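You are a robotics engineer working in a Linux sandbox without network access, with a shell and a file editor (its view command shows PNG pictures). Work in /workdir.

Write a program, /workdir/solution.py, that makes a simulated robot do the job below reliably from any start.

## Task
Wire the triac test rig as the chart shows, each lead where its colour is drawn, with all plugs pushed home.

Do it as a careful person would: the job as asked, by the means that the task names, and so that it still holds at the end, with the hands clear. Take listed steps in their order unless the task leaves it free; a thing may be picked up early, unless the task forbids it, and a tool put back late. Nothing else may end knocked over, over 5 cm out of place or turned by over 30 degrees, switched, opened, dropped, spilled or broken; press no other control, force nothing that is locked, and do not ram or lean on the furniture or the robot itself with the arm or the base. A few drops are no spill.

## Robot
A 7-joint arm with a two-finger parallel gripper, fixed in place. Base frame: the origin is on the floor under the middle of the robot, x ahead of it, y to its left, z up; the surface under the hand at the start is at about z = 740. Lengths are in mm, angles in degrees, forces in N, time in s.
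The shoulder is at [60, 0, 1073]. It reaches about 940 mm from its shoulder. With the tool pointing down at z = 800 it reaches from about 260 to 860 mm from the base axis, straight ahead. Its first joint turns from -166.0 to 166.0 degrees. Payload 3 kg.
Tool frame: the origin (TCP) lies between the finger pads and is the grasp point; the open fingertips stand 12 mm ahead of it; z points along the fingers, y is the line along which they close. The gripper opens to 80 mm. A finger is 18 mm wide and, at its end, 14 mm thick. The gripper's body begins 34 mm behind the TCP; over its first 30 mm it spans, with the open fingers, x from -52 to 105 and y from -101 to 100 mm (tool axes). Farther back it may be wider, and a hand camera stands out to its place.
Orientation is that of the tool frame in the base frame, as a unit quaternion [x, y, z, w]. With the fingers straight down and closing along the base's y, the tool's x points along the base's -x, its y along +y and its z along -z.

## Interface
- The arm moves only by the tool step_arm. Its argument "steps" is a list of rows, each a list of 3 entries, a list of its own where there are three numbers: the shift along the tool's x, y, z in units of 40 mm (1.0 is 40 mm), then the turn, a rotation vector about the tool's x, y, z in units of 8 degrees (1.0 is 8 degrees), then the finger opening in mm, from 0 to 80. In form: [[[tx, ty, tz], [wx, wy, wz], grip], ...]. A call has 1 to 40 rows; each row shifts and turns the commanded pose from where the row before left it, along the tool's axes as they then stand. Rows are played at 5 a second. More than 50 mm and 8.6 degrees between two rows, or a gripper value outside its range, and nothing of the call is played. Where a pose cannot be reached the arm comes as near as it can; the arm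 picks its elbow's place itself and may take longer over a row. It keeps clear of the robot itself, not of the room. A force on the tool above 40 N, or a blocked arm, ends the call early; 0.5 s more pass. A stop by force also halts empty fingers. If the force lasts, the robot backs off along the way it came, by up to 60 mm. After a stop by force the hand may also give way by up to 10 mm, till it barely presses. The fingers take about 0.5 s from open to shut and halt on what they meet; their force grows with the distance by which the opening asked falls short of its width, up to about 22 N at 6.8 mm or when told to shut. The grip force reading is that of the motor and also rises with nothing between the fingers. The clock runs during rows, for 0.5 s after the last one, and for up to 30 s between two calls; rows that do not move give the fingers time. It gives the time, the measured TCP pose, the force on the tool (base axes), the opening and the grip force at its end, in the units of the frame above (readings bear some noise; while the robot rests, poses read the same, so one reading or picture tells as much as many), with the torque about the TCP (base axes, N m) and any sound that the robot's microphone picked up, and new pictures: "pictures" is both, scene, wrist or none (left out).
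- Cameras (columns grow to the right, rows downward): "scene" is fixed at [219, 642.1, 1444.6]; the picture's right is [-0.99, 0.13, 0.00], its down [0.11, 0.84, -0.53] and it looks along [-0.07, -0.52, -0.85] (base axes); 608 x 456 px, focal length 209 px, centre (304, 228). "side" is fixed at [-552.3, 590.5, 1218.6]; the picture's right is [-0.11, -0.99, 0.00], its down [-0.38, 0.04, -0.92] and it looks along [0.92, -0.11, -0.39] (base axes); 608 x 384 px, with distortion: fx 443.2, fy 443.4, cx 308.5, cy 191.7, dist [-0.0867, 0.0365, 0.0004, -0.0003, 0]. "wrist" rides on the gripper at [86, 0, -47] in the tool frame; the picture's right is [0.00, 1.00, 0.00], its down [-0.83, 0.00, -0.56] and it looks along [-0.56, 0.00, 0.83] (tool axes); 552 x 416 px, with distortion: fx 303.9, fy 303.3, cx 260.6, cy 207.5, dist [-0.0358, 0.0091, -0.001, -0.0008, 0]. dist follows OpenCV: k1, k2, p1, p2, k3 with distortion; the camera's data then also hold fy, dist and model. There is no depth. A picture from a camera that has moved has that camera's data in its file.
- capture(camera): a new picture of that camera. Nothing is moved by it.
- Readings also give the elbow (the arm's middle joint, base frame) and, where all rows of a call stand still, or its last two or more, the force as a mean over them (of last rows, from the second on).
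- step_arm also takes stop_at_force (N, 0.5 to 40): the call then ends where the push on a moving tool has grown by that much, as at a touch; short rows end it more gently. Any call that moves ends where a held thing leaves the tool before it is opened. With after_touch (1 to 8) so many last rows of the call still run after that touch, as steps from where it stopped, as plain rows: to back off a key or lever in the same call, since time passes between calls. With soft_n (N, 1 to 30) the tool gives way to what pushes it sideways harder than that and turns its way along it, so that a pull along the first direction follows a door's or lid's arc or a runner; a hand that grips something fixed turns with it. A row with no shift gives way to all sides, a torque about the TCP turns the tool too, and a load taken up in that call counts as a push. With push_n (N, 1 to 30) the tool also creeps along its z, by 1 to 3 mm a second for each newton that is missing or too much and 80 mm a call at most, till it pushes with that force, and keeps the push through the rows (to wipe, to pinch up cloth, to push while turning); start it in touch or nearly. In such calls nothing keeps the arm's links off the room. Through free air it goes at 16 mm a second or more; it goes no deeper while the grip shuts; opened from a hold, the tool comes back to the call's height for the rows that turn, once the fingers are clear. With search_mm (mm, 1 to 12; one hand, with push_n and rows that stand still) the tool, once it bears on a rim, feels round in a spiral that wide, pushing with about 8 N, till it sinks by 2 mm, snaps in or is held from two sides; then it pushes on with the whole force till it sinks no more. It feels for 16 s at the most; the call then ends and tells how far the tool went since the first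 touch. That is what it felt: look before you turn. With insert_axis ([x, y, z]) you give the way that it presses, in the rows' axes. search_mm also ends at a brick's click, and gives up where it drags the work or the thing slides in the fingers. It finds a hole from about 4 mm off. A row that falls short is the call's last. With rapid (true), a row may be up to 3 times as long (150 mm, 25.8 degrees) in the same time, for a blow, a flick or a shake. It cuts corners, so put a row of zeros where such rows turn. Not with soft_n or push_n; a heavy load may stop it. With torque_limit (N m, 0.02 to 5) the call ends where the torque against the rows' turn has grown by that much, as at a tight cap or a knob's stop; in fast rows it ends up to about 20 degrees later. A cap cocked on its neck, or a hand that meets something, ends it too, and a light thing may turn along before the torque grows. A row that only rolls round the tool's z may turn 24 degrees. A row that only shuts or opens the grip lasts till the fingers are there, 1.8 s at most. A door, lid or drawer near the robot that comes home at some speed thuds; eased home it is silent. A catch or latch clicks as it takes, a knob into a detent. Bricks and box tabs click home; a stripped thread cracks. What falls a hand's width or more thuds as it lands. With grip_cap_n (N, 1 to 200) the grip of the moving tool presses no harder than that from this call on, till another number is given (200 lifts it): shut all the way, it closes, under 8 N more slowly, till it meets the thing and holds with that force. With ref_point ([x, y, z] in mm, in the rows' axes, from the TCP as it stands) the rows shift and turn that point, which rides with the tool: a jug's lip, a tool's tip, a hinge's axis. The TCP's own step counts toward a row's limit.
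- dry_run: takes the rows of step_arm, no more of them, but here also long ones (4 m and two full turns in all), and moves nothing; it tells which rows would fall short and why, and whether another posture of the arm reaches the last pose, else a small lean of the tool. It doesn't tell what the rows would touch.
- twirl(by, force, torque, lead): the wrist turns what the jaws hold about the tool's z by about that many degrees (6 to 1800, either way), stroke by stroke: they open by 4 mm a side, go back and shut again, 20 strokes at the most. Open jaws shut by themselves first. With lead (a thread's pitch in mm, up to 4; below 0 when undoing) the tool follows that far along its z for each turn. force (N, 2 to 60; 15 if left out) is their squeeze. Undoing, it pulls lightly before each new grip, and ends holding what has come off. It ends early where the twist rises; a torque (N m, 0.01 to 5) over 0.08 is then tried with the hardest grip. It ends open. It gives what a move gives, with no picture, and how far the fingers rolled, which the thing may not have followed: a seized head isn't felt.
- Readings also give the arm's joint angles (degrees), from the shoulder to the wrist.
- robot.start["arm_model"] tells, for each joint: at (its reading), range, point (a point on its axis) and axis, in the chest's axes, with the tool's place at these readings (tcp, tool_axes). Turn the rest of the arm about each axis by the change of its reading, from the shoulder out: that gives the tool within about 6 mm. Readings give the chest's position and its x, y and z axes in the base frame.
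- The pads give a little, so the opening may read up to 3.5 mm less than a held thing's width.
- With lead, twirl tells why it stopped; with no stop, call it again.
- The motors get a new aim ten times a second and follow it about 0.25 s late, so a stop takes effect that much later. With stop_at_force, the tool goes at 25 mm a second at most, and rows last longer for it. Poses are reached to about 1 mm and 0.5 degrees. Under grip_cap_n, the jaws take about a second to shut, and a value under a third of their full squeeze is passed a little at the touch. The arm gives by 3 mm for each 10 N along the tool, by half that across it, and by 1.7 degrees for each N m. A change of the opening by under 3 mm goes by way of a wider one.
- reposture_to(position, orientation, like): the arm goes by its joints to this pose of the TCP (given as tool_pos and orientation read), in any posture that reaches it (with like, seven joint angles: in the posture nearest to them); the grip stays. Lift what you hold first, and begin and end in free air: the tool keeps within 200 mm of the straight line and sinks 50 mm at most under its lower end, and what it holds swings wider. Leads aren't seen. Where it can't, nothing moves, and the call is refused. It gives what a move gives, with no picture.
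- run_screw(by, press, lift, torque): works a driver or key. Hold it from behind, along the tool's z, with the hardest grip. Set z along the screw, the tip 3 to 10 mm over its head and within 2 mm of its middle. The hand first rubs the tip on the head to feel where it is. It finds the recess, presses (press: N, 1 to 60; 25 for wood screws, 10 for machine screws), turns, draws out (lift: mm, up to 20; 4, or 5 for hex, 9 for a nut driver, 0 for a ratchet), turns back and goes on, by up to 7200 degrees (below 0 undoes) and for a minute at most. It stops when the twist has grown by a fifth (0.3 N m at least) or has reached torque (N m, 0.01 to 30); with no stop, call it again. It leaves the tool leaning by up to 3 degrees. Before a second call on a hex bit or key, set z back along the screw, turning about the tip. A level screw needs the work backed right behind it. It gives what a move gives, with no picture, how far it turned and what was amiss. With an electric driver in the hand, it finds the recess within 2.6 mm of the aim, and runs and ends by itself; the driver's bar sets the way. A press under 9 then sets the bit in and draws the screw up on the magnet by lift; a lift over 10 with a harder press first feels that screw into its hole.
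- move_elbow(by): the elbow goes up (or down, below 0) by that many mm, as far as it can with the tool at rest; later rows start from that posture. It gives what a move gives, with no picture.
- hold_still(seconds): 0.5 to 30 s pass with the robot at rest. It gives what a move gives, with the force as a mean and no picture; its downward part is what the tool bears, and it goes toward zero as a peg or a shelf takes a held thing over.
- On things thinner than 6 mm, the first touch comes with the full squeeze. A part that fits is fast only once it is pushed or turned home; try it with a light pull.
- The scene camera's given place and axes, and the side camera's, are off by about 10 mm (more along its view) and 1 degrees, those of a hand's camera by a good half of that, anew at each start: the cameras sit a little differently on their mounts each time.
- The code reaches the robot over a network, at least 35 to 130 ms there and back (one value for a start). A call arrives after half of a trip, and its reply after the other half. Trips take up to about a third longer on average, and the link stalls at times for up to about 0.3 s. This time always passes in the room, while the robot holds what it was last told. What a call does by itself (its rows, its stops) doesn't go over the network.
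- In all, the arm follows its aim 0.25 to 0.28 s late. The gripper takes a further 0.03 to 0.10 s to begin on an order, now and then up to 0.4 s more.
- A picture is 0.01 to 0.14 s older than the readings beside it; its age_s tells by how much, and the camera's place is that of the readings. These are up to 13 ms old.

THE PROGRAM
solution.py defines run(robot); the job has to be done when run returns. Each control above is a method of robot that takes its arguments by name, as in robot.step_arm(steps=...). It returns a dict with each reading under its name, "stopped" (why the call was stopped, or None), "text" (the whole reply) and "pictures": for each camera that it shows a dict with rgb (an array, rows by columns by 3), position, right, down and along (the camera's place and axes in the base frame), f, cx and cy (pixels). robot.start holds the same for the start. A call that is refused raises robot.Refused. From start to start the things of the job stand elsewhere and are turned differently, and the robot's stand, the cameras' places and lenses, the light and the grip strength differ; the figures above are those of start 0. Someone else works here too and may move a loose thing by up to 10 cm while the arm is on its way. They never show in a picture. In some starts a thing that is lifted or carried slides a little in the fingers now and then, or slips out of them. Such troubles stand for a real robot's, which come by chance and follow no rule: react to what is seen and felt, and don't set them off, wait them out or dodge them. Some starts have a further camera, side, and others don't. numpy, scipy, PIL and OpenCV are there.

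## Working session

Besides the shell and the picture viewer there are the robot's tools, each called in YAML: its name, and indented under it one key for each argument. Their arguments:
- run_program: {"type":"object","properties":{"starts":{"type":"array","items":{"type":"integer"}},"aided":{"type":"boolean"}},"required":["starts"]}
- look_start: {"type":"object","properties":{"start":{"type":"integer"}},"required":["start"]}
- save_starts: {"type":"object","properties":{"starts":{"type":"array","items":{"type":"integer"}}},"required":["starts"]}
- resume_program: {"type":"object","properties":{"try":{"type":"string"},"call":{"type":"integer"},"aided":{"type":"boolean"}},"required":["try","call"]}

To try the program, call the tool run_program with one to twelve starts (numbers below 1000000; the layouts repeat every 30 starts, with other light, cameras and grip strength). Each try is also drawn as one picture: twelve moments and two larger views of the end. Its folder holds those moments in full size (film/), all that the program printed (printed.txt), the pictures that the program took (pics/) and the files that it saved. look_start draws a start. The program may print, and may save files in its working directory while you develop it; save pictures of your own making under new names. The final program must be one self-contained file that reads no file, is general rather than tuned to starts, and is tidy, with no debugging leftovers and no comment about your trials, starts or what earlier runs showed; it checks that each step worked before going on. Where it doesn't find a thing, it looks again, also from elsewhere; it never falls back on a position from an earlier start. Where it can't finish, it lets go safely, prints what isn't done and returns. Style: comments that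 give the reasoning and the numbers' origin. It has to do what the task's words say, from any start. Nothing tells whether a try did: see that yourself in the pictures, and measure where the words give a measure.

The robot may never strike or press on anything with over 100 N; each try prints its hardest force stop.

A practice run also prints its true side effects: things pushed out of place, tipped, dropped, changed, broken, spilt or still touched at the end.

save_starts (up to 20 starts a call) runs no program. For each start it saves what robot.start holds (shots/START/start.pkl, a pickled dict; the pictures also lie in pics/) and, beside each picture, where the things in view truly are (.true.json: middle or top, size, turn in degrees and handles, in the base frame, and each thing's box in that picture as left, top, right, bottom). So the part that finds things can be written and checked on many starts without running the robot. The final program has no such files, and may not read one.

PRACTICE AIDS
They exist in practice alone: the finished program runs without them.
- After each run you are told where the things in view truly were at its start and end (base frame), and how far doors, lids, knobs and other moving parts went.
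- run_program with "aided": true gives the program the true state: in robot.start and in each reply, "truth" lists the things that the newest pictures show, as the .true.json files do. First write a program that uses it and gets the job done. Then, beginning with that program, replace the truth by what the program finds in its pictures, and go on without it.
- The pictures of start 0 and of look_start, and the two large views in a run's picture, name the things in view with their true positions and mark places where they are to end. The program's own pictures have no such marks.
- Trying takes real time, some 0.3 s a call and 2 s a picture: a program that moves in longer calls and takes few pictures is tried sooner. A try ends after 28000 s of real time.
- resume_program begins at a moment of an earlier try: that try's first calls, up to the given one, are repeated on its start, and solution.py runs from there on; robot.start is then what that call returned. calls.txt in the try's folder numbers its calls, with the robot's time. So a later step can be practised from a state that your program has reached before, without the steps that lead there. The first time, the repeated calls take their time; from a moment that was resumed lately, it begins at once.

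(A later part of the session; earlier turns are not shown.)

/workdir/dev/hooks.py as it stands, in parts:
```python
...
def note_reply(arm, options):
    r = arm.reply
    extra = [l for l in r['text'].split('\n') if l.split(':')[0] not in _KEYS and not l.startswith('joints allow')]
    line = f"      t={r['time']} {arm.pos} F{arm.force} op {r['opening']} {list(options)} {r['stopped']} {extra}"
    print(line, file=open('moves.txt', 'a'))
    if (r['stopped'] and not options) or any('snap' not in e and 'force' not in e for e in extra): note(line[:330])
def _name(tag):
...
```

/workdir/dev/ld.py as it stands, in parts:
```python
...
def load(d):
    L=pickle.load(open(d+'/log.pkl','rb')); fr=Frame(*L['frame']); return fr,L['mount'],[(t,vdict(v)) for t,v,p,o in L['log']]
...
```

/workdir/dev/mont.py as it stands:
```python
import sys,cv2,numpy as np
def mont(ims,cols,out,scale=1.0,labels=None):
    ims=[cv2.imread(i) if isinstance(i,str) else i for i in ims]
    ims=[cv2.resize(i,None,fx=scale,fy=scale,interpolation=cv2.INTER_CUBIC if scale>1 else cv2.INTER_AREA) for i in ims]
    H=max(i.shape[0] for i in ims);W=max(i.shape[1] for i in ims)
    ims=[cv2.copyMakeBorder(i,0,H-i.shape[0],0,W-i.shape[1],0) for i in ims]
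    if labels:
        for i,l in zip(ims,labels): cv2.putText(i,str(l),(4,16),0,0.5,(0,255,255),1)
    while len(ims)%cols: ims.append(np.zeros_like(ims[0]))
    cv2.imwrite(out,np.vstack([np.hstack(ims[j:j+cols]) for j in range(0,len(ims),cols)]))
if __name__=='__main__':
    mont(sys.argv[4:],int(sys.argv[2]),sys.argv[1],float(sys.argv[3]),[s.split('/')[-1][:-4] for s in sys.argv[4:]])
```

View /workdir/v/m.png

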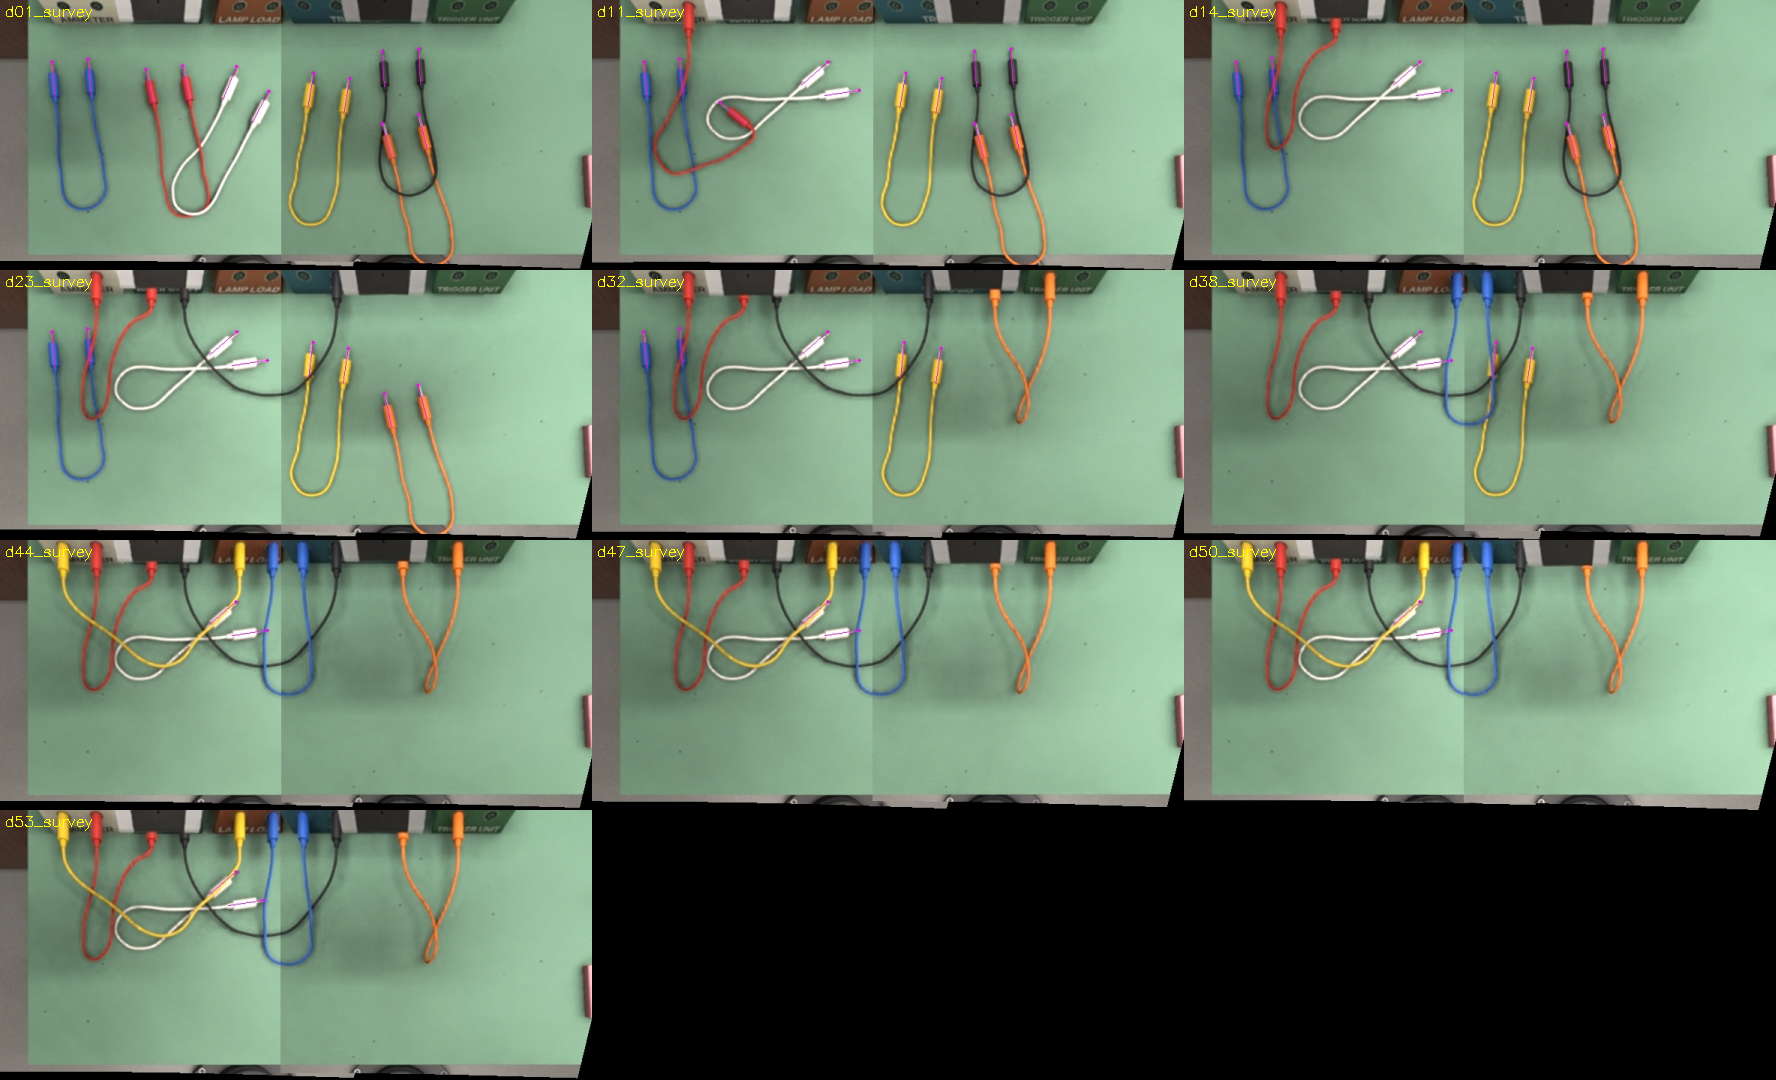

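View /workdir/v/m2.png

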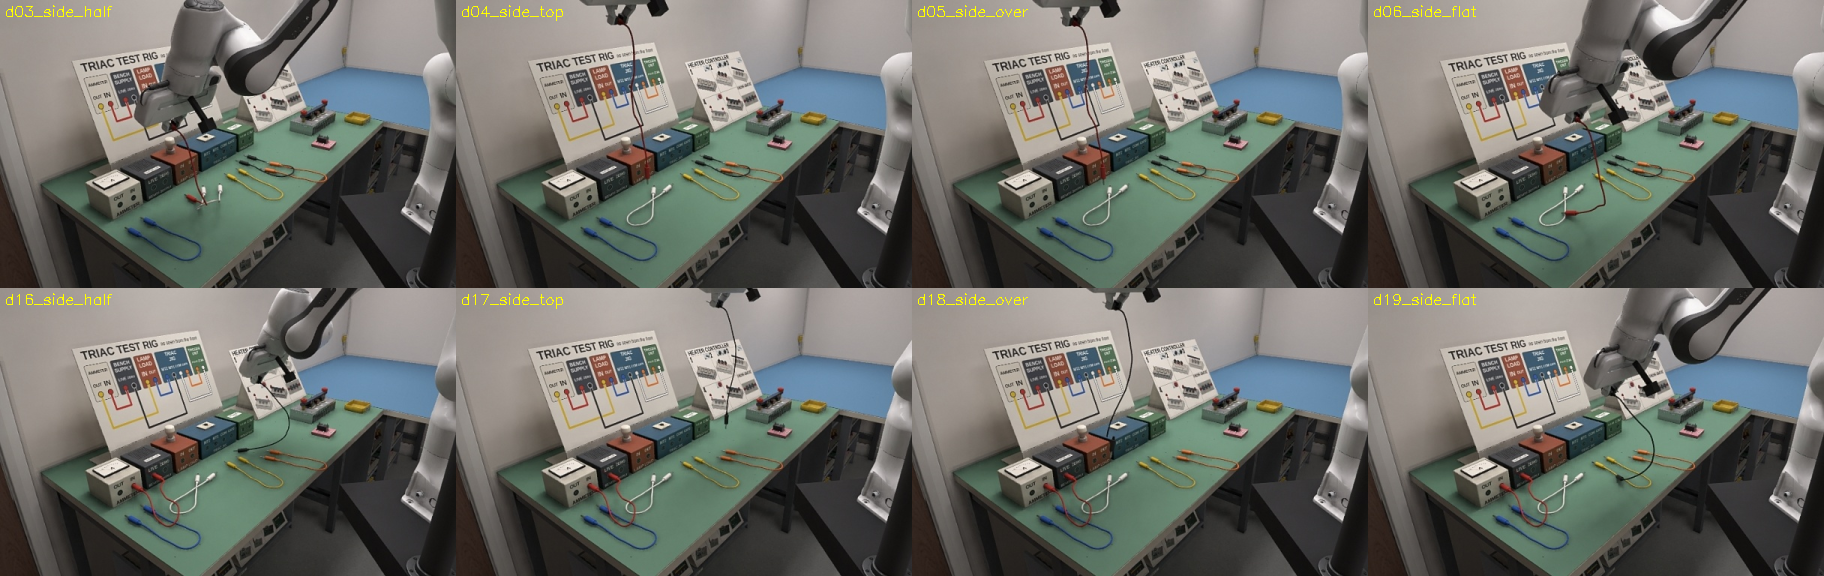

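```bash
cd /workdir && sed -i "s/and not l.startswith('joints allow')\]/and not l.startswith(('joints allow', 'stops so far', 'stopped'))]/; s/if (r\['stopped'\] and not options) or any('snap' not in e and 'force' not in e for e in extra): note(line\[:330\])/if (r['stopped'] and 'as much as was asked' not in r['stopped']) or any('snap' not in e for e in extra): note(line[:250])/" dev/hooks.py; cd runs/010_start0; grep -n 't=12[4-9]\|t=13[0-6]' moves.txt | cut -c1-600; cd ../010_start4;  grep -v 'pic \|^rig\|^chart\|^     ' note.txt | cut -c1-150 | grep -v '^try\|picked'; grep ^rig note.txt;  python ../../dev/mont.py ../../v/m.png 3 0.7 $(ls d*survey.jpg | head -6) ../010_start0/d09*.jpg ../010_start0/d10*.jpg d39*.jpg; python - <<'E'
import json
print({t['centre'][2] for st in range(30) for t in json.load(open(f'/workdir/shots/{st}/pics/000_scene.true.json'))['things'] if 'plug' in t['name']})
E
```

```text
50:      t=131.6 [-164.3  -15.2   40.9] F[-0.1 -6.4 -0.9] op 11.6 ['push_n', 'search_mm', 'insert_axis'] stopped in row 2: it sank and bears again, or is held from two sides; the commanded pose is now the measured one ['the tool went since the first touch: [23.9, 19.8, -3.8]', 'stopped in row 2: it sank and bears again, or is held from two sides; the commanded pose is now the measured one']
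51:      t=132.8 [-164.5  -14.1   39.6] F[  2.8 -11.7   1.6] op 11.6 ['stop_at_force'] None []
52:      t=135.2 [-166.1  -41.3   44.4] F[ 1.  -0.3  0.3] op 11.6 [] None []
survey t=37 blu(-267,-150,-3) blu(-219,-152,-3) red(-178,-94,-29) red(-137,-117,-29) whi(-63,-70,12) whi(-30,-49,19) yel(29,-62,-16) yel(74,-78,-19) b
  plug white [-62.  -71.4   7.5] 12.03 -0.31 0.91 3
  socket 11 place [ 112. -150.    6.]
  grasp ('along -4 skew 0 tilt 10 open 24 w 12 lift 0.8 cost 0.0', [0, 0])
  pushed [-0.1 -0.6 -0.1] True [-0.  -1.4  0.4]
  plug white [ 107.  -156.6    7.9] 67.33 -0.62 0.91 3
  socket 8 place None
  grasp ('along -4 skew 0 tilt 10 open 24 w 12 lift 0.8 cost 0.0', [0, 0])
  pushed [ 0.1 -1.2 -0.2] True [ 0.7 -2.3  2.3]
survey t=122 blu(-267,-149,-3) blu(-219,-152,-3) red(-178,-94,-30) red(-137,-118,-29) yel(29,-62,-17) yel(74,-78,-18) bla(138,-57,11) ora(225,-143,-15
  plug red [-135.5 -117.6    7.4] -29.67 -0.05 0.93 3
  socket 1 place [-122. -150.    6.]
  grasp ('along -4 skew 0 tilt 10 open 24 w 12 lift 0.8 cost 0.0', [0, 0])
  pushed [-0.1 -0.6 -0.6] True [-0.4 -0.9 -3.3]
  plug red [-112.8 -160.5    9.1] -80.35 5.06 0.93 3
  socket 2 place None
  grasp ('along -4 skew 0 tilt 10 open 24 w 12 lift 0.8 cost 0.0', [0, 0])
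  pushed [-0.3 -1.1  0.3] True [-1.   0.5 -1.9]
survey t=208 blu(-267,-150,-3) blu(-219,-152,-4) yel(29,-62,-16) yel(74,-78,-18) bla(138,-57,11) ora(225,-143,-14) ora(272,-155,-15) taken 4
  plug orange [ 270.8 -154.8    6.7] -14.43 0.19 0.92 3
  socket 10 place [ 110. -150.    6.]
  grasp ('along -4 skew 0 tilt 10 open 24 w 12 lift 0.8 cost 0.0', [0, 0])
  pushed [-0.1 -0.3 -1.2] True [ 0.6 -1.1 -0.2]
  plug orange [ 135.4 -161.4    7.2] 28.71 0.58 0.92 3
  socket 9 place None
  grasp ('along -4 skew 0 tilt 10 open 18 w 12 lift 4.8 cost 4.0', [49, 0])
  pushed [-0.1 -0.6 -0.9] True [-1.2 -1.5 -2.8]
survey t=291 blu(-267,-150,-3) blu(-219,-152,-3) yel(29,-63,-17) yel(75,-78,-19) taken 6
  plug yellow [ 29.2 -62.4   7.1] -16.39 0.62 0.91 3
  socket 0 place [-155. -150.    6.]
  grasp ('along -4 skew 0 tilt 14 open 24 w 12 lift 0.8 cost 0.4', [0, 0])
  pushed [-0.4 -0.4 -1.1] True [ 0.7 -1.7  0.2]
  plug yellow [-143.1 -152.7    7.5] -51.63 0.39 0.92 3
  socket 4 place None
  grasp ('along -4 skew 0 tilt 10 open 24 w 12 lift 0.8 cost 0.0', [0, 0])
  pushed [-0.6 -1.2  0. ] True [ 0.7 -0.1 -0.2]
survey t=378 blu(-267,-149,-3) blu(-219,-152,-3) taken 8
  plug blue [-266.6 -149.4    7. ] -3.17 -0.21 0.92 3
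  socket 5 place [  90. -150.    6.]
  grasp ('along -4 skew 0 tilt 10 open 24 w 12 lift 0.8 cost 0.0', [0, 0])
  pushed [-0.3 -0.3 -1.3] True [-1.2 -1.4  0.1]
  plug blue [  77.5 -155.5    7.3] -57.94 0.32 0.92 3
  socket 6 place None
  grasp ('along -4 skew 0 tilt 10 open 24 w 12 lift 0.8 cost 0.0', [0, 0])
  pushed [-0.3 -0.9 -1. ] True [-1.2 -1.8 -1.8]
survey t=465 bla(138,-59,11) taken 10
  plug black [137.1 -57.2   6.7] 11.96 -5.43 0.71 3
  socket 7 place [ -67. -150.    6.]
  grasp None
survey t=478  taken 10
survey t=483 bla(138,-57,11) taken 10
  plug black [137.1 -57.2   6.4] 11.96 -6.34 0.7 3
  socket 7 place [ -67. -150.    6.]
  grasp None
survey t=497 bla(138,-59,10) taken 10
rig [810.7  84.8 739.7] -89.99 [ 1.9  5.7 -5.9  0.3  0.4  0.3] 0.13 9
{746.0, 747.0, 749.0}
```

View /workdir/v/m.png

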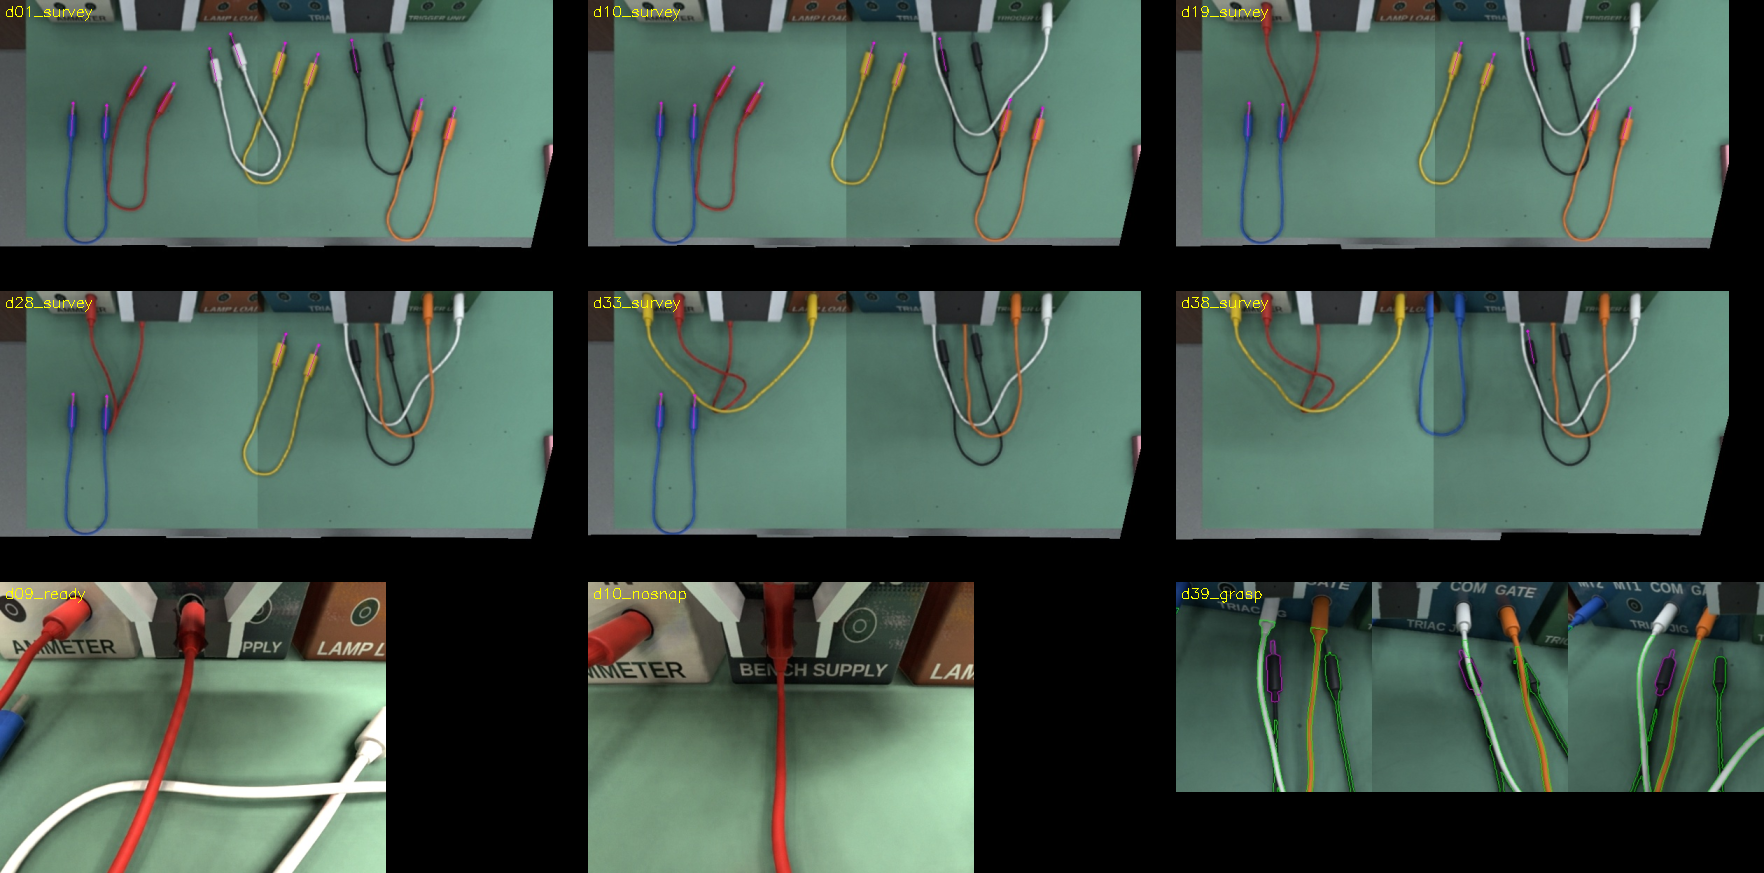

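```bash
cd /workdir; ls; wc -l src/*.py dev/*.py; cat src/a_geom.py src/b_rig.py
```

```text
dev
pics
runs
shots
solution.py
src
start0
v
  132 src/a_geom.py
  100 src/b_rig.py
  306 src/c_see.py
  149 src/d_plan.py
   88 src/e_arm.py
  344 src/f_job.py
   55 dev/ba.py
   58 dev/base.py
    7 dev/build.py
   28 dev/collect.py
   19 dev/exp.py
   68 dev/hooks.py
   38 dev/ld.py
   12 dev/mont.py
   23 dev/t1.py
   56 dev/t2.py
   28 dev/t3.py
   38 dev/t4.py
   13 dev/t5.py
    5 dev/t6.py
   20 dev/t7.py
   22 dev/t8.py
   25 dev/t9.py
 1634 total
import collections
import copy
import functools
import itertools

import cv2
import numpy as np
from scipy.ndimage import median_filter
from scipy.optimize import least_squares, linear_sum_assignment
from scipy.spatial.transform import Rotation

X, Y, Z = np.eye(3)

# The rig, as measured in calibrated hand-camera pictures. Rig frame: origin on the bench under
# the middle of the row of sockets, x to the right, y into the boxes, z up.
BENCH_Z = 740.0                  # base frame; a first guess from the task's text
SOCKET_X = np.cumsum([0, 40, 66, 40, 66, 40, 66, 40, 40, 40, 66, 40]) - 272.0
SOCKET_Z = 35.0
BOX_HALF_ROW, BOX_DEPTH, BOX_HEIGHT = 298.0, 110.0, 70.0
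# Middle, width and (log R/G, log B/G) of the tops of supply, lamp load, jig and trigger unit.
BOX_TOPS = [(-146, 92, (0.0, 0.08)), (-40, 92, (0.72, -0.28)),
            (106, 172, (-0.42, 0.30)), (252, 92, (-0.38, -0.42))]


class GiveUp(Exception):
    """The job cannot go on."""


def unit(v):
    return v / np.linalg.norm(v, axis=-1, keepdims=True)


def wrap(angle):
    return (angle + 180.0) % 360.0 - 180.0


def direction(heading, pitch=0.0):
    """Unit vector; heading 0 points at the boxes, positive headings to the left."""
    h, p = np.radians(heading), np.radians(pitch)
    return np.array([-np.sin(h) * np.cos(p), np.cos(h) * np.cos(p), np.sin(p)])


def heading_of(v):
    return np.degrees(np.arctan2(-v[0], v[1]))


def tool_axes(heading, tilt):
    """Fingers down and leaning ahead by tilt, closing across the heading, camera behind."""
    z = direction(heading, tilt - 90.0)
    y = direction(heading + 90.0)
    return np.array([np.cross(y, z), y, z]).T


def grid(origin, u, v, us, vs):
    """Points origin + a u + b v; a runs along the columns, b along the rows."""
    return origin + us[None, :, None] * u + vs[:, None, None] * v


def peak(scores):
    """Best score and its (column, row), refined by a parabola through its neighbours."""
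    r, c = np.unravel_index(scores.argmax(), scores.shape)
    place = []
    for line, i in ((scores[r], c), (scores[:, c], r)):
        bend = line[i - 1] - 2 * line[i] + line[i + 1] if 0 < i < len(line) - 1 else 0.0
        place.append(i + (0.5 * (line[i - 1] - line[i + 1]) / bend if bend < 0 else 0.0))
    return scores[r, c], np.array(place)


class Frame:
    """A level frame inside the base frame."""

    def __init__(self, origin=(0.0, 0.0, 0.0), turn=0.0):
        self.origin, self.turn = np.array(origin, float), turn
        self.axes = Rotation.from_euler('z', turn, degrees=True).as_matrix()

    def inward(self, p):
        return (np.asarray(p, float) - self.origin) @ self.axes

    def outward(self, p):
        return self.origin + np.asarray(p, float) @ self.axes.T


class View:
    """A picture with its camera's lens, place and axes (columns: right, down, along)."""

    def __init__(self, picture):
        self.rgb = np.asarray(picture['rgb'])
        self.pos = np.array(picture['position'], float)
        axes = np.array([picture[k] for k in ('right', 'down', 'along')], float).T
        self.axes = Rotation.from_matrix(axes).as_matrix()
        self.focal = np.array([picture['f'], picture.get('fy', picture['f'])], float)
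        self.centre = np.array([picture['cx'], picture['cy']]) - 0.5   # to pixel middles
        self.dist = np.array(picture.get('dist', np.zeros(5)), float)

    def seen_in(self, frame, mount=np.zeros(6)):
        """The same view in another frame, with the camera's mounting error taken out."""
        view = copy.copy(self)
        view.pos = frame.inward(self.pos + self.axes @ mount[:3])
        view.axes = (frame.axes.T @ self.axes
                     @ Rotation.from_rotvec(np.radians(mount[3:])).as_matrix())
        return view

    def project(self, points):
        """Pixels of points; those behind or far beside the camera land outside the picture."""
        q = (points - self.pos) @ self.axes
        n = q[..., :2] / np.maximum(q[..., 2:], 1e-3)
        x, y = n[..., 0], n[..., 1]
        r2 = np.minimum(x * x + y * y, 4.0)
        k1, k2, p1, p2, k3 = self.dist
        gain = 1 + r2 * (k1 + r2 * (k2 + r2 * k3))
        bent = np.stack([x * gain + 2 * p1 * x * y + p2 * (r2 + 2 * x * x),
                         y * gain + p1 * (r2 + 2 * y * y) + 2 * p2 * x * y], -1)
        return np.clip(bent * self.focal + self.centre, -9999, 9999)

    def shows(self, points, margin=0):
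        px = self.project(points)
        return ((px >= margin) & (px < np.array(self.rgb.shape[1::-1]) - margin)).all(-1)

    def sample(self, points, image=None):
        """The picture, or an image of its size, at a grid of points; 0 outside it."""
        px = self.project(points).astype(np.float32)
        image = self.rgb if image is None else image
        return cv2.remap(image, px[..., 0], px[..., 1], cv2.INTER_LINEAR)

    def grey(self):
        return self.rgb.astype(np.float32).mean(-1)


def chroma(rgb):
    """(log R/G, log B/G): blind to shade, and a colour cast only shifts it."""
    log = np.log(np.asarray(rgb, np.float32) + 4.0)
    return log[..., [0, 2]] - log[..., 1:2]


# ---------------------------------------------------------------------------- finding the rig

def guess_rig(views):
    """Rig frame, to some 30 mm and 10 degrees, from the colours of the boxes' tops."""
    cell = 8.0
    span = np.arange(-1200.0, 1201.0, cell)
    plane = grid(Z * (BENCH_Z + BOX_HEIGHT), X, Y, span, span)
    likeness = np.zeros(plane.shape[:2] + (len(BOX_TOPS),), np.float32)
    for view in views:
        seen, shown = chroma(view.sample(plane)), view.shows(plane)
        for k, (_, _, colour) in enumerate(BOX_TOPS):
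            likeness[..., k] += shown * np.exp(-((seen - colour) ** 2).sum(-1) / (2 * 0.17 ** 2))
    likeness /= len(views)
    middle, best = (len(span) - 1) / 2, (0.0, None)
    for turn in np.arange(-180.0, 180.0, 3.0):
        turned = cv2.warpAffine(likeness, cv2.getRotationMatrix2D((middle, middle), turn, 1),
                                plane.shape[:2])
        # A product, so that all four tops have to be there; the sockets face the robot.
        score = (span > 250)[:, None] * 1.0
        for k, (x, width, _) in enumerate(BOX_TOPS):
            mean = cv2.blur(turned[..., k], (int(width / cell) | 1, int(BOX_DEPTH / cell) | 1))
            score = score * (0.03 + np.roll(mean, (-round(BOX_DEPTH / 2 / cell),
                                                   -round(x / cell)), (0, 1)))
        row, column = np.unravel_index(score.argmax(), score.shape)
        if score[row, column] > best[0]:
            origin = Frame(turn=turn).outward([span[column], span[row], BENCH_Z])
            best = (score[row, column], Frame(origin, turn))
    return best[1]


def ring_match(image, cell):
    """Likeness to a socket: pale rings of radius 7.6 and 2.75 mm with dark metal between."""
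    span = np.arange(-round(8.5 / cell), round(8.5 / cell) + 1) * cell
    r = np.hypot(*np.meshgrid(span, span))
    pattern = np.exp(-((r - 7.6) / 0.8) ** 2) + 0.6 * np.exp(-((r - 2.75) / 0.7) ** 2)
    score = cv2.matchTemplate(image, pattern.astype(np.float32), cv2.TM_CCOEFF_NORMED,
                              mask=(r < 8.4).astype(np.float32))
    return np.where(np.abs(score) <= 1.0, score, 0.0)


def find_socket_row(view):
    """(socket, pixel) of the sockets in a picture whose rig frame is only a guess."""
    grey = view.grey()
    xs, ys, zs = np.arange(-400, 400, 0.5), np.arange(-120, 120, 1.0), np.arange(-17, 18) * 0.5
    score = np.array([ring_match(view.sample(grid(Y * y + Z * SOCKET_Z, X, Z, xs, zs), grey),
                                 0.5)[0] for y in ys])
    rows, columns = np.nonzero((score > 0.6) & (score == cv2.dilate(score, np.ones((15, 31)))))
    rings = np.c_[xs[17 + columns], ys[rows], np.full(len(rows), SOCKET_Z)]
    # Try two rings as two sockets far apart. The camera's mounting error scales the row by up
    # to a tenth. The row has stretches of four sockets that look alike, so ask for eight.
    best = []
    for left, right in itertools.permutations(rings, 2):
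        for i, j in itertools.product(range(3), range(9, 12)):
            along = (right - left) / (SOCKET_X[j] - SOCKET_X[i])
            if abs(np.linalg.norm(along) - 1) < 0.1 and abs(along[1]) < 0.4 * along[0]:
                row = left + (SOCKET_X - SOCKET_X[i])[:, None] * along
                gaps = np.linalg.norm(row[:, None] - rings, axis=-1)
                found = [(k, view.project(rings[g.argmin()])) for k, g in enumerate(gaps)
                         if g.min() < 4]
                best = max(best, found, key=len)
    return best if len(best) >= 8 else []


def socket_place(k):
    return np.array([SOCKET_X[k], 0.0, SOCKET_Z])


def spot_sockets(view, reach):
    """(socket, pixel) of each socket that is seen within reach mm of where it is expected."""
    cell, grey, found = 0.25, view.grey(), []
    span = np.arange(-round((8.5 + reach) / cell), round((8.5 + reach) / cell) + 1) * cell
    for k in range(len(SOCKET_X)):
        score = ring_match(view.sample(grid(socket_place(k), X, Z, span, span), grey), cell)
        match, place = peak(score)
        dx, dz = (place - (len(score) - 1) / 2) * cell
        point = socket_place(k) + dx * X + dz * Z
        if match > 0.78 and view.shows(point, 14):
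            found.append((k, view.project(point)))
    return found


def adjust(sightings, frame, mount):
    """Fit the rig frame and the hand camera's mounting error to all sockets seen so far.

    Returns both, and the median misfit in pixels."""
    def misfit(p):
        rig = Frame(p[:3], p[3])
        return np.concatenate([(view.seen_in(rig, p[4:]).project(
            np.array([socket_place(k) for k, _ in found])) - [px for _, px in found]).ravel()
            for view, found in sightings])

    def cost(p):
        # Rings are found to 0.3 px; the task gives the mounting error as about 5 mm, 0.6 degrees.
        return np.r_[misfit(p) / 0.3, p[4:7] / 7.0, p[7:] / 0.7, (p[2] - BENCH_Z) / 5.0]

    p = least_squares(cost, np.r_[frame.origin, frame.turn, mount], loss='soft_l1',
                      x_scale='jac').x
    return Frame(p[:3], p[3]), p[4:], np.median(np.abs(misfit(p)))
```

```bash
cd /workdir; cat src/c_see.py
```

```text
# ------------------------------------------------------------------------------ seeing colours

# (log R/G, log B/G) of the leads, less that of the bench's green, which takes out the camera's
# colour cast. White and black are the same grey and are told apart by their brightness.
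LEADS = {'red': (1.32, 0.06), 'orange': (1.02, -0.66), 'yellow': (0.45, -1.10),
         'blue': (-0.22, 0.76), 'white': (0.27, 0.14), 'black': (0.27, 0.14)}
BENCH_CHROMA = np.array([-0.29, -0.16])
FINGER_HALF, FINGER_THICK, FINGER_TIP = 9.0, 14.0, 12.0     # from the task's text


def ramp(value, low, high):
    return np.clip((value - low) / (high - low), 0.0, 1.0)


def mix_of(colour):
    """Shares of R, G and B, in which a blend of two colours lies on the line between them."""
    rgb = np.exp(np.insert(colour, 1, 0.0, axis=-1)) * np.float32([0.75, 1.0, 0.85])
    return rgb / rgb.sum(-1, keepdims=True)


@functools.lru_cache(maxsize=None)
def lens_rays(shape, focal, centre, dist):
    """The ray of each pixel, in the camera's axes."""
    pixels = np.stack(np.indices(shape)[::-1], -1).reshape(-1, 1, 2).astype(float)
    lens = np.array([[focal[0], 0, centre[0]], [0, focal[1], centre[1]], [0, 0, 1]])
    flat = cv2.undistortPoints(pixels, lens, np.array(dist)).reshape(shape + (2,))
    return unit(np.dstack([flat, np.ones(shape)]))


class Sight:
    """A hand-camera picture in the rig frame, sorted into bench and the leads' colours.

    share[colour] is how much of each pixel has that colour, and thing how much is not bench.
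    Both count only where valid: against the bench, and not behind the fingers."""

    def __init__(self, view, tool_pos, tool_frame, opening):
        self.view = view
        self.rays = lens_rays(view.rgb.shape[:2], tuple(view.focal), tuple(view.centre),
                              tuple(view.dist)) @ view.axes.T
        landing = view.pos - self.rays * (view.pos[2] / np.minimum(self.rays[..., 2:], -1e-3))
        self.valid = (landing[..., 1] < -1.0) & ~self.fingers(tool_pos, tool_frame, opening)
        self.sort_colours()

    def fingers(self, tool_pos, tool_frame, opening):
        """The pixels that the fingers may hide."""
        eye, rays = (self.view.pos - tool_pos) @ tool_frame, self.rays @ tool_frame
        hidden = np.zeros(rays.shape[:2], bool)
        for x in np.linspace(-FINGER_HALF - 1, FINGER_HALF + 1, 6):
            at = eye + rays * ((x - eye[0]) / np.minimum(rays[..., :1], -1e-3))
            aside, back = np.abs(at[..., 1]) - opening / 2, FINGER_TIP + 1.5 - at[..., 2]
            hidden |= (back > 0) & (aside > -2) & (aside < FINGER_THICK + 5 + 2 * back)
        return hidden

    def sort_colours(self):
        rgb = cv2.GaussianBlur(self.view.rgb.astype(np.float32), (0, 0), 0.6)
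        colour, light = chroma(rgb), np.log(rgb[..., 1] + 4.0)
        green = self.valid & (np.abs(colour - BENCH_CHROMA).max(-1) < 0.16)
        bench = np.median(colour[green], 0) if green.sum() > 2000 else BENCH_CHROMA
        green = (self.valid & (np.abs(colour - bench).max(-1) < 0.09)).astype(np.uint8)
        # The floor beyond the bench is grey as well. The bench is the hull of all that is green.
        solid = cv2.findNonZero(cv2.morphologyEx(green, cv2.MORPH_OPEN, np.ones((7, 7))))
        top = np.zeros_like(green)
        if solid is not None:
            cv2.fillConvexPoly(top, cv2.convexHull(solid), 1)
        self.valid &= cv2.erode(top, np.ones((3, 3))) > 0
        # The hand shades the bench, so brightness is measured against the bench nearby.
        weight = green.astype(np.float32) + 1e-4
        light = light - cv2.blur(light * weight, (91, 91)) / cv2.blur(weight, (91, 91))
        offset = mix_of(colour - bench.astype(np.float32)) - mix_of(np.zeros(2, np.float32))
        blend, miss = {}, {}
        for name, lead in LEADS.items():
            line = mix_of(np.float32(lead)) - mix_of(np.zeros(2, np.float32))
            blend[name] = offset @ line / (line @ line)
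            miss[name] = np.linalg.norm(offset - np.clip(blend[name], 0, 1.5)[..., None] * line,
                                        axis=-1)
        hues = [name for name in LEADS if name not in ('white', 'black')]
        nearest = np.min([miss[name] for name in hues], 0)
        share = {name: ramp(blend[name], 0.3, 0.75) * (miss[name] <= nearest) for name in hues}
        tinted = np.max(list(share.values()), 0)
        # A blurred edge of red or orange on green looks grey too. Half a pixel of white
        # outshines the other half of green; half a pixel of black hardly changes its hue.
        grey = (1 - ramp(miss['white'], 0.04, 0.07)) * (1 - cv2.dilate(tinted, np.ones((3, 3))))
        pale = grey * ramp(blend['white'], 0.5, 0.85)
        share['white'] = pale * ramp(light, -0.3, 0.0)
        # From far up a black cable is three pixels wide, and the camera blurs hues more than that.
        faint = (0.0, 0.25) if self.view.pos[2] > 220 else (0.2, 0.55)
        black = grey * ramp(blend['black'], *faint) * ramp(-light, 0.35, 0.6)
        # The shine along a black barrel is black too; the shaded rim of another lead is not.
        shine = np.minimum(cv2.morphologyEx(black, cv2.MORPH_CLOSE, np.ones((9, 9))), pale)
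        black = np.maximum(black, shine * (light < 0.1))
        share['white'] *= 1 - black
        share['black'] = black * (1 - cv2.dilate(np.maximum(tinted, share['white']), np.ones((5, 5))))
        thing = np.max([tinted, share['black'], pale], 0)
        self.share = {name: (s * self.valid).astype(np.float32) for name, s in share.items()}
        self.thing = (thing * self.valid).astype(np.float32)

    def others(self, colour):
        return np.max([s for name, s in self.share.items() if name != colour], 0)

    def covers(self, points):
        """Which points of a grid are seen against the bench."""
        return self.view.sample(points, self.valid.astype(np.float32)) > 0.99

    def around(self, plug, margin):
        """The window of the picture that holds a plug and margin mm around it."""
        ends = np.array([plug.point(TAIL[0]), plug.point(PIN[1])])
        px = self.view.project((ends[:, None] + (6 + margin) * np.r_[np.eye(3), -np.eye(3)]))
        (left, top), (right, bottom) = px.min((0, 1)).clip(0), px.max((0, 1)).clip(0) + 1
        return slice(int(top), int(bottom)), slice(int(left), int(right))


def read_chart(view):
    """The lead's colour for each socket, or None if the chart is not clearly read.

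    The chart leans behind the boxes and shows the sockets as a row of dots, spaced like the real
    ones at three quarters of the size. From each dot a line of the lead's colour runs down over
    plain paper."""
    xs, ups = np.arange(-350.0, 400.0), np.arange(-80.0, 30.0)
    sheet = grid(np.array([0.0, 197.0, 224.0]), X, direction(0, 68.7), xs, ups)
    image = view.sample(sheet).astype(np.float32)
    best = (0.0, None)
    for slope, row in itertools.product((-0.03, 0.0, 0.03), range(20, len(ups) - 20, 3)):
        band = cv2.warpAffine(image, np.array([[1, 0, 0], [slope, 1, row - 6 - slope * len(xs) / 2]]),
                              (len(xs), 12), flags=cv2.INTER_LINEAR | cv2.WARP_INVERSE_MAP)
        line = np.log(band.mean(0) + 4.0)
        # The paper is the middle value of the 25 mm around; the lines are 6 mm wide.
        paper = median_filter(line, (25, 1))
        ink = np.log(cv2.blur(band, (5, 1)).mean(0) + 4.0) - paper
        strength = np.convolve(np.minimum(np.abs(line - paper).max(-1), 0.4), np.ones(7) / 7, 'same')
        for scale in np.arange(0.69, 0.81, 0.004):
            dots = np.round(SOCKET_X * scale).astype(int)
            middles = np.arange(20 - dots[0], len(xs) - 20 - dots[-1])[:, None] + dots
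            between = np.maximum(strength[middles - 12], strength[middles + 12])
            score = (strength[middles] - between).mean(1) - 0.5 * paper[middles, 0].std(1)
            if score.max() > best[0]:
                best = (score.max(), ink[middles[score.argmax()]])
    if best[0] < 0.15:
        return None
    # Log R, G, B of the printed lines against the paper, scaled to their strongest part.
    printed = {'red': (-0.2, -0.95, -1), 'orange': (0, -0.52, -1), 'yellow': (0, -0.17, -1),
               'blue': (-1, -0.66, -0.17), 'white': (0.05, 0.05, 0.05), 'black': (-1, -1, -1)}
    names = 2 * list(printed)
    inks = best[1] / np.maximum(np.abs(best[1]).max(-1, keepdims=True), 0.6)
    cost = np.linalg.norm(inks[:, None] - [printed[name] for name in names], axis=-1)
    dots, chosen = linear_sum_assignment(cost)
    read_chart.d=(best[0],inks,cost[dots,chosen])  # DEV
    return [names[i] for i in chosen] if cost[dots, chosen].max() < 0.7 else None


# -------------------------------------------------------------------------------- seeing plugs

# A plug's parts as (from, to, radius) along its axis from the middle of its barrel.
BARREL, SLEEVE, PIN, TAIL = (-15.0, 15.0, 6.0), (-24.0, -15.0, 3.0), (15.0, 32.0, 2.0), (-36.0, -24.0, 2.0)


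class Plug:
    """A plug of some colour: the middle of its barrel, and the axis toward its pin."""

    def __init__(self, colour, centre, axis, fit=0.0):
        self.colour, self.centre, self.axis, self.fit = colour, centre, axis, fit

    @property
    def heading(self):
        return heading_of(self.axis)

    @property
    def pitch(self):
        return np.degrees(np.arcsin(self.axis[2]))

    def point(self, along):
        return self.centre + along * self.axis

    def miss(self, eye, rays, *parts):
        """By how many mm the rays from eye pass outside the parts; below 0 where they hit."""
        offset = eye - self.centre
        slope, ahead = rays @ self.axis, offset @ self.axis
        sine = np.sqrt(np.maximum(1 - slope ** 2, 1e-6))
        aside = np.abs(rays @ np.cross(offset, self.axis)) / sine
        along = ahead - (rays @ offset - slope * ahead) / sine ** 2 * slope
        misses = []
        for start, end, radius in parts:
            beyond = np.abs(along - (start + end) / 2) - (end - start) / 2
            chord = np.sqrt(np.maximum(radius ** 2 - aside ** 2, 0.0))
            misses.append(np.maximum(aside - radius, beyond * sine - np.abs(slope) * chord))
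        return np.min(misses, 0)


def fit_plug(sights, plug, pose, spread):
    """Fit a plug's outline to its colour in the pictures.

    pose(p) is the plug for the numbers p, which are about 0 give or take spread. The result's
    fit is the share of its barrel that shows the colour, less that of the rim around it."""
    data = []
    for sight in sights:
        window = sight.around(plug, 8.0)
        rays, own = sight.rays[window], sight.share[plug.colour][window]
        # Another lead may lie over the plug, so its pixels tell nothing.
        use = ((plug.miss(sight.view.pos, rays, BARREL, SLEEVE) < 7.0) & sight.valid[window]
               & (sight.others(plug.colour)[window] < 0.4))
        stride = 1 + use.sum() // 1500
        pixel = np.linalg.norm(plug.centre - sight.view.pos) / sight.view.focal[0]
        data.append((sight.view.pos, rays[use][::stride], own[use][::stride], pixel))

    def misfit(p, blur):
        model, errors = pose(p), []
        for eye, rays, own, pixel in data:
            # Barrel and sleeve must show the colour; pin and cable may.
            must, may = (ramp(-model.miss(eye, rays, *parts), -blur * pixel, blur * pixel)
                         for parts in ((BARREL, SLEEVE), (PIN, TAIL)))
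            errors.append(own - np.clip(own, must, np.maximum(must, may)))
        return np.concatenate(errors + [p / spread])

    p = np.zeros(len(spread))
    for blur in (4.0, 1.3):
        p = least_squares(misfit, p, args=(blur,), x_scale=spread, max_nfev=10, ftol=1e-3).x
    model = pose(p)
    inner, rim = [np.zeros(1)], [np.zeros(1)]
    for eye, rays, own, _ in data:
        miss = model.miss(eye, rays, BARREL)
        inner.append(own[miss < -0.5])
        rim.append(own[(miss > 1.5) & (miss < 4.0)])
    model.fit = np.concatenate(inner).mean() - np.concatenate(rim).mean()
    return model


def fit_lying(sights, plug):
    """Refine a plug on the bench. Its height and pitch are free where two pictures tell them."""
    def pose(p):
        lift, pitch = p[3:] if len(p) > 3 else (0.0, 0.0)
        return Plug(plug.colour, plug.centre + [p[0], p[1], lift],
                    direction(plug.heading + p[2], plug.pitch + pitch))
    return fit_plug(sights, plug, pose, np.array([5.0, 5.0, 10.0, 2.0, 4.0][:5 if len(sights) > 1 else 3]))


def plug_pattern(heading):
    """Weights, at 1 mm a cell, that respond to a barrel with its sleeve and cable behind it."""
    x, y = np.meshgrid(np.arange(-42, 43), np.arange(-42, 43))
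    ahead = direction(heading)
    along, aside = x * ahead[0] + y * ahead[1], np.abs(x * ahead[1] - y * ahead[0])
    zones = [(1.0, (np.abs(along) < 14) & (aside < 5)),
             (-0.7, (np.abs(along) < 14) & (aside > 9.5) & (aside < 13)),
             (-0.3, (np.abs(along) > 20) & (np.abs(along) < 26) & (aside > 4) & (aside < 7)),
             (0.2, (along < -18) & (along > -25) & (aside < 3)),
             (-0.2, (along > 18) & (along < 25) & (aside < 3)),
             (0.3, (along < -32) & (along > -41) & (aside < 6)),
             (-0.15, (along > 33) & (along < 41) & (aside < 6))]
    return sum(weight * zone / zone.sum() for weight, zone in zones).astype(np.float32)


PLUG_PATTERNS = {heading: plug_pattern(heading) for heading in range(-180, 180, 8)}
PLAN_X, PLAN_Y = np.arange(-400.0, 400.0), np.arange(-340.0, 40.0)     # where leads may lie


def plan_of(sight, colour, height):
    """A colour seen from above at 1 mm a cell, carried on under cables that cross it."""
    points = grid(Z * height, X, Y, PLAN_X, PLAN_Y)
    own, others = (sight.view.sample(points, s) for s in (sight.share[colour], sight.others(colour)))
    bridged = cv2.morphologyEx(own, cv2.MORPH_CLOSE, np.ones((9, 9)))
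    return np.maximum(own, np.minimum(bridged, cv2.dilate(others, np.ones((3, 3)))))


def cell_of(point):
    return int(round(point[0] - PLAN_X[0])), int(round(point[1] - PLAN_Y[0]))


def find_plugs(sight, colour):
    """The plugs of a colour that lie on the bench in a picture."""
    plan, plugs = plan_of(sight, colour, BARREL[2]), []
    for _ in range(6):
        # Only barrels are thick: a cable fills less than half of a 9 mm square.
        _, thick, _, spot = cv2.minMaxLoc(cv2.blur(plan, (9, 9)))
        if thick < 0.7:
            break
        patch = cv2.getRectSubPix(plan, (117, 117), spot)
        score, place, heading = max(
            (peak(cv2.matchTemplate(patch, pattern, cv2.TM_CCORR)) + (heading,)
             for heading, pattern in PLUG_PATTERNS.items()), key=lambda found: found[0])
        x, y = place - 16 + [PLAN_X[spot[0]], PLAN_Y[spot[1]]]
        cv2.circle(plan, spot, 6, 0, -1)
        if score > 0.7:
            plug = fit_lying([sight], Plug(colour, np.array([x, y, BARREL[2]]), direction(heading)))
            cv2.line(plan, cell_of(plug.point(-14)), cell_of(plug.point(14)), 0, 16)
            whole = sight.covers(np.array([[plug.point(-28), plug.point(17)]])).all()
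            plug.score = score  # DEV
            if plug.fit > 0.6 and whole:
                plugs.append(plug)
    return plugs


def fit_seated(sight, socket, colour):
    """The plug of that colour that sticks in a socket, or None."""
    def pose(p):
        return Plug(colour, start.centre + [p[0], p[1], 0.0], Y)

    # Only the barrel's rear end and the sleeve are seen against the bench. Behind that end
    # the colour shows on the axis, but not beside it.
    ys, own = np.arange(-62.0, -17.0), sight.share[colour]
    across = sight.view.sample(grid(socket_place(socket) * [1, 0, 1], X, Y, np.arange(-4.0, 5.0), ys), own)
    thick = np.nonzero(across.mean(1) > 0.75)[0]
    if len(thick) < 3:
        return None
    start = Plug(colour, socket_place(socket) + (ys[thick[0]] - BARREL[0] + 3) * Y, Y)
    plug = fit_plug([sight], start, pose, np.array([1.0, 5.0]))
    return plug if plug.fit > 0.5 else None
```

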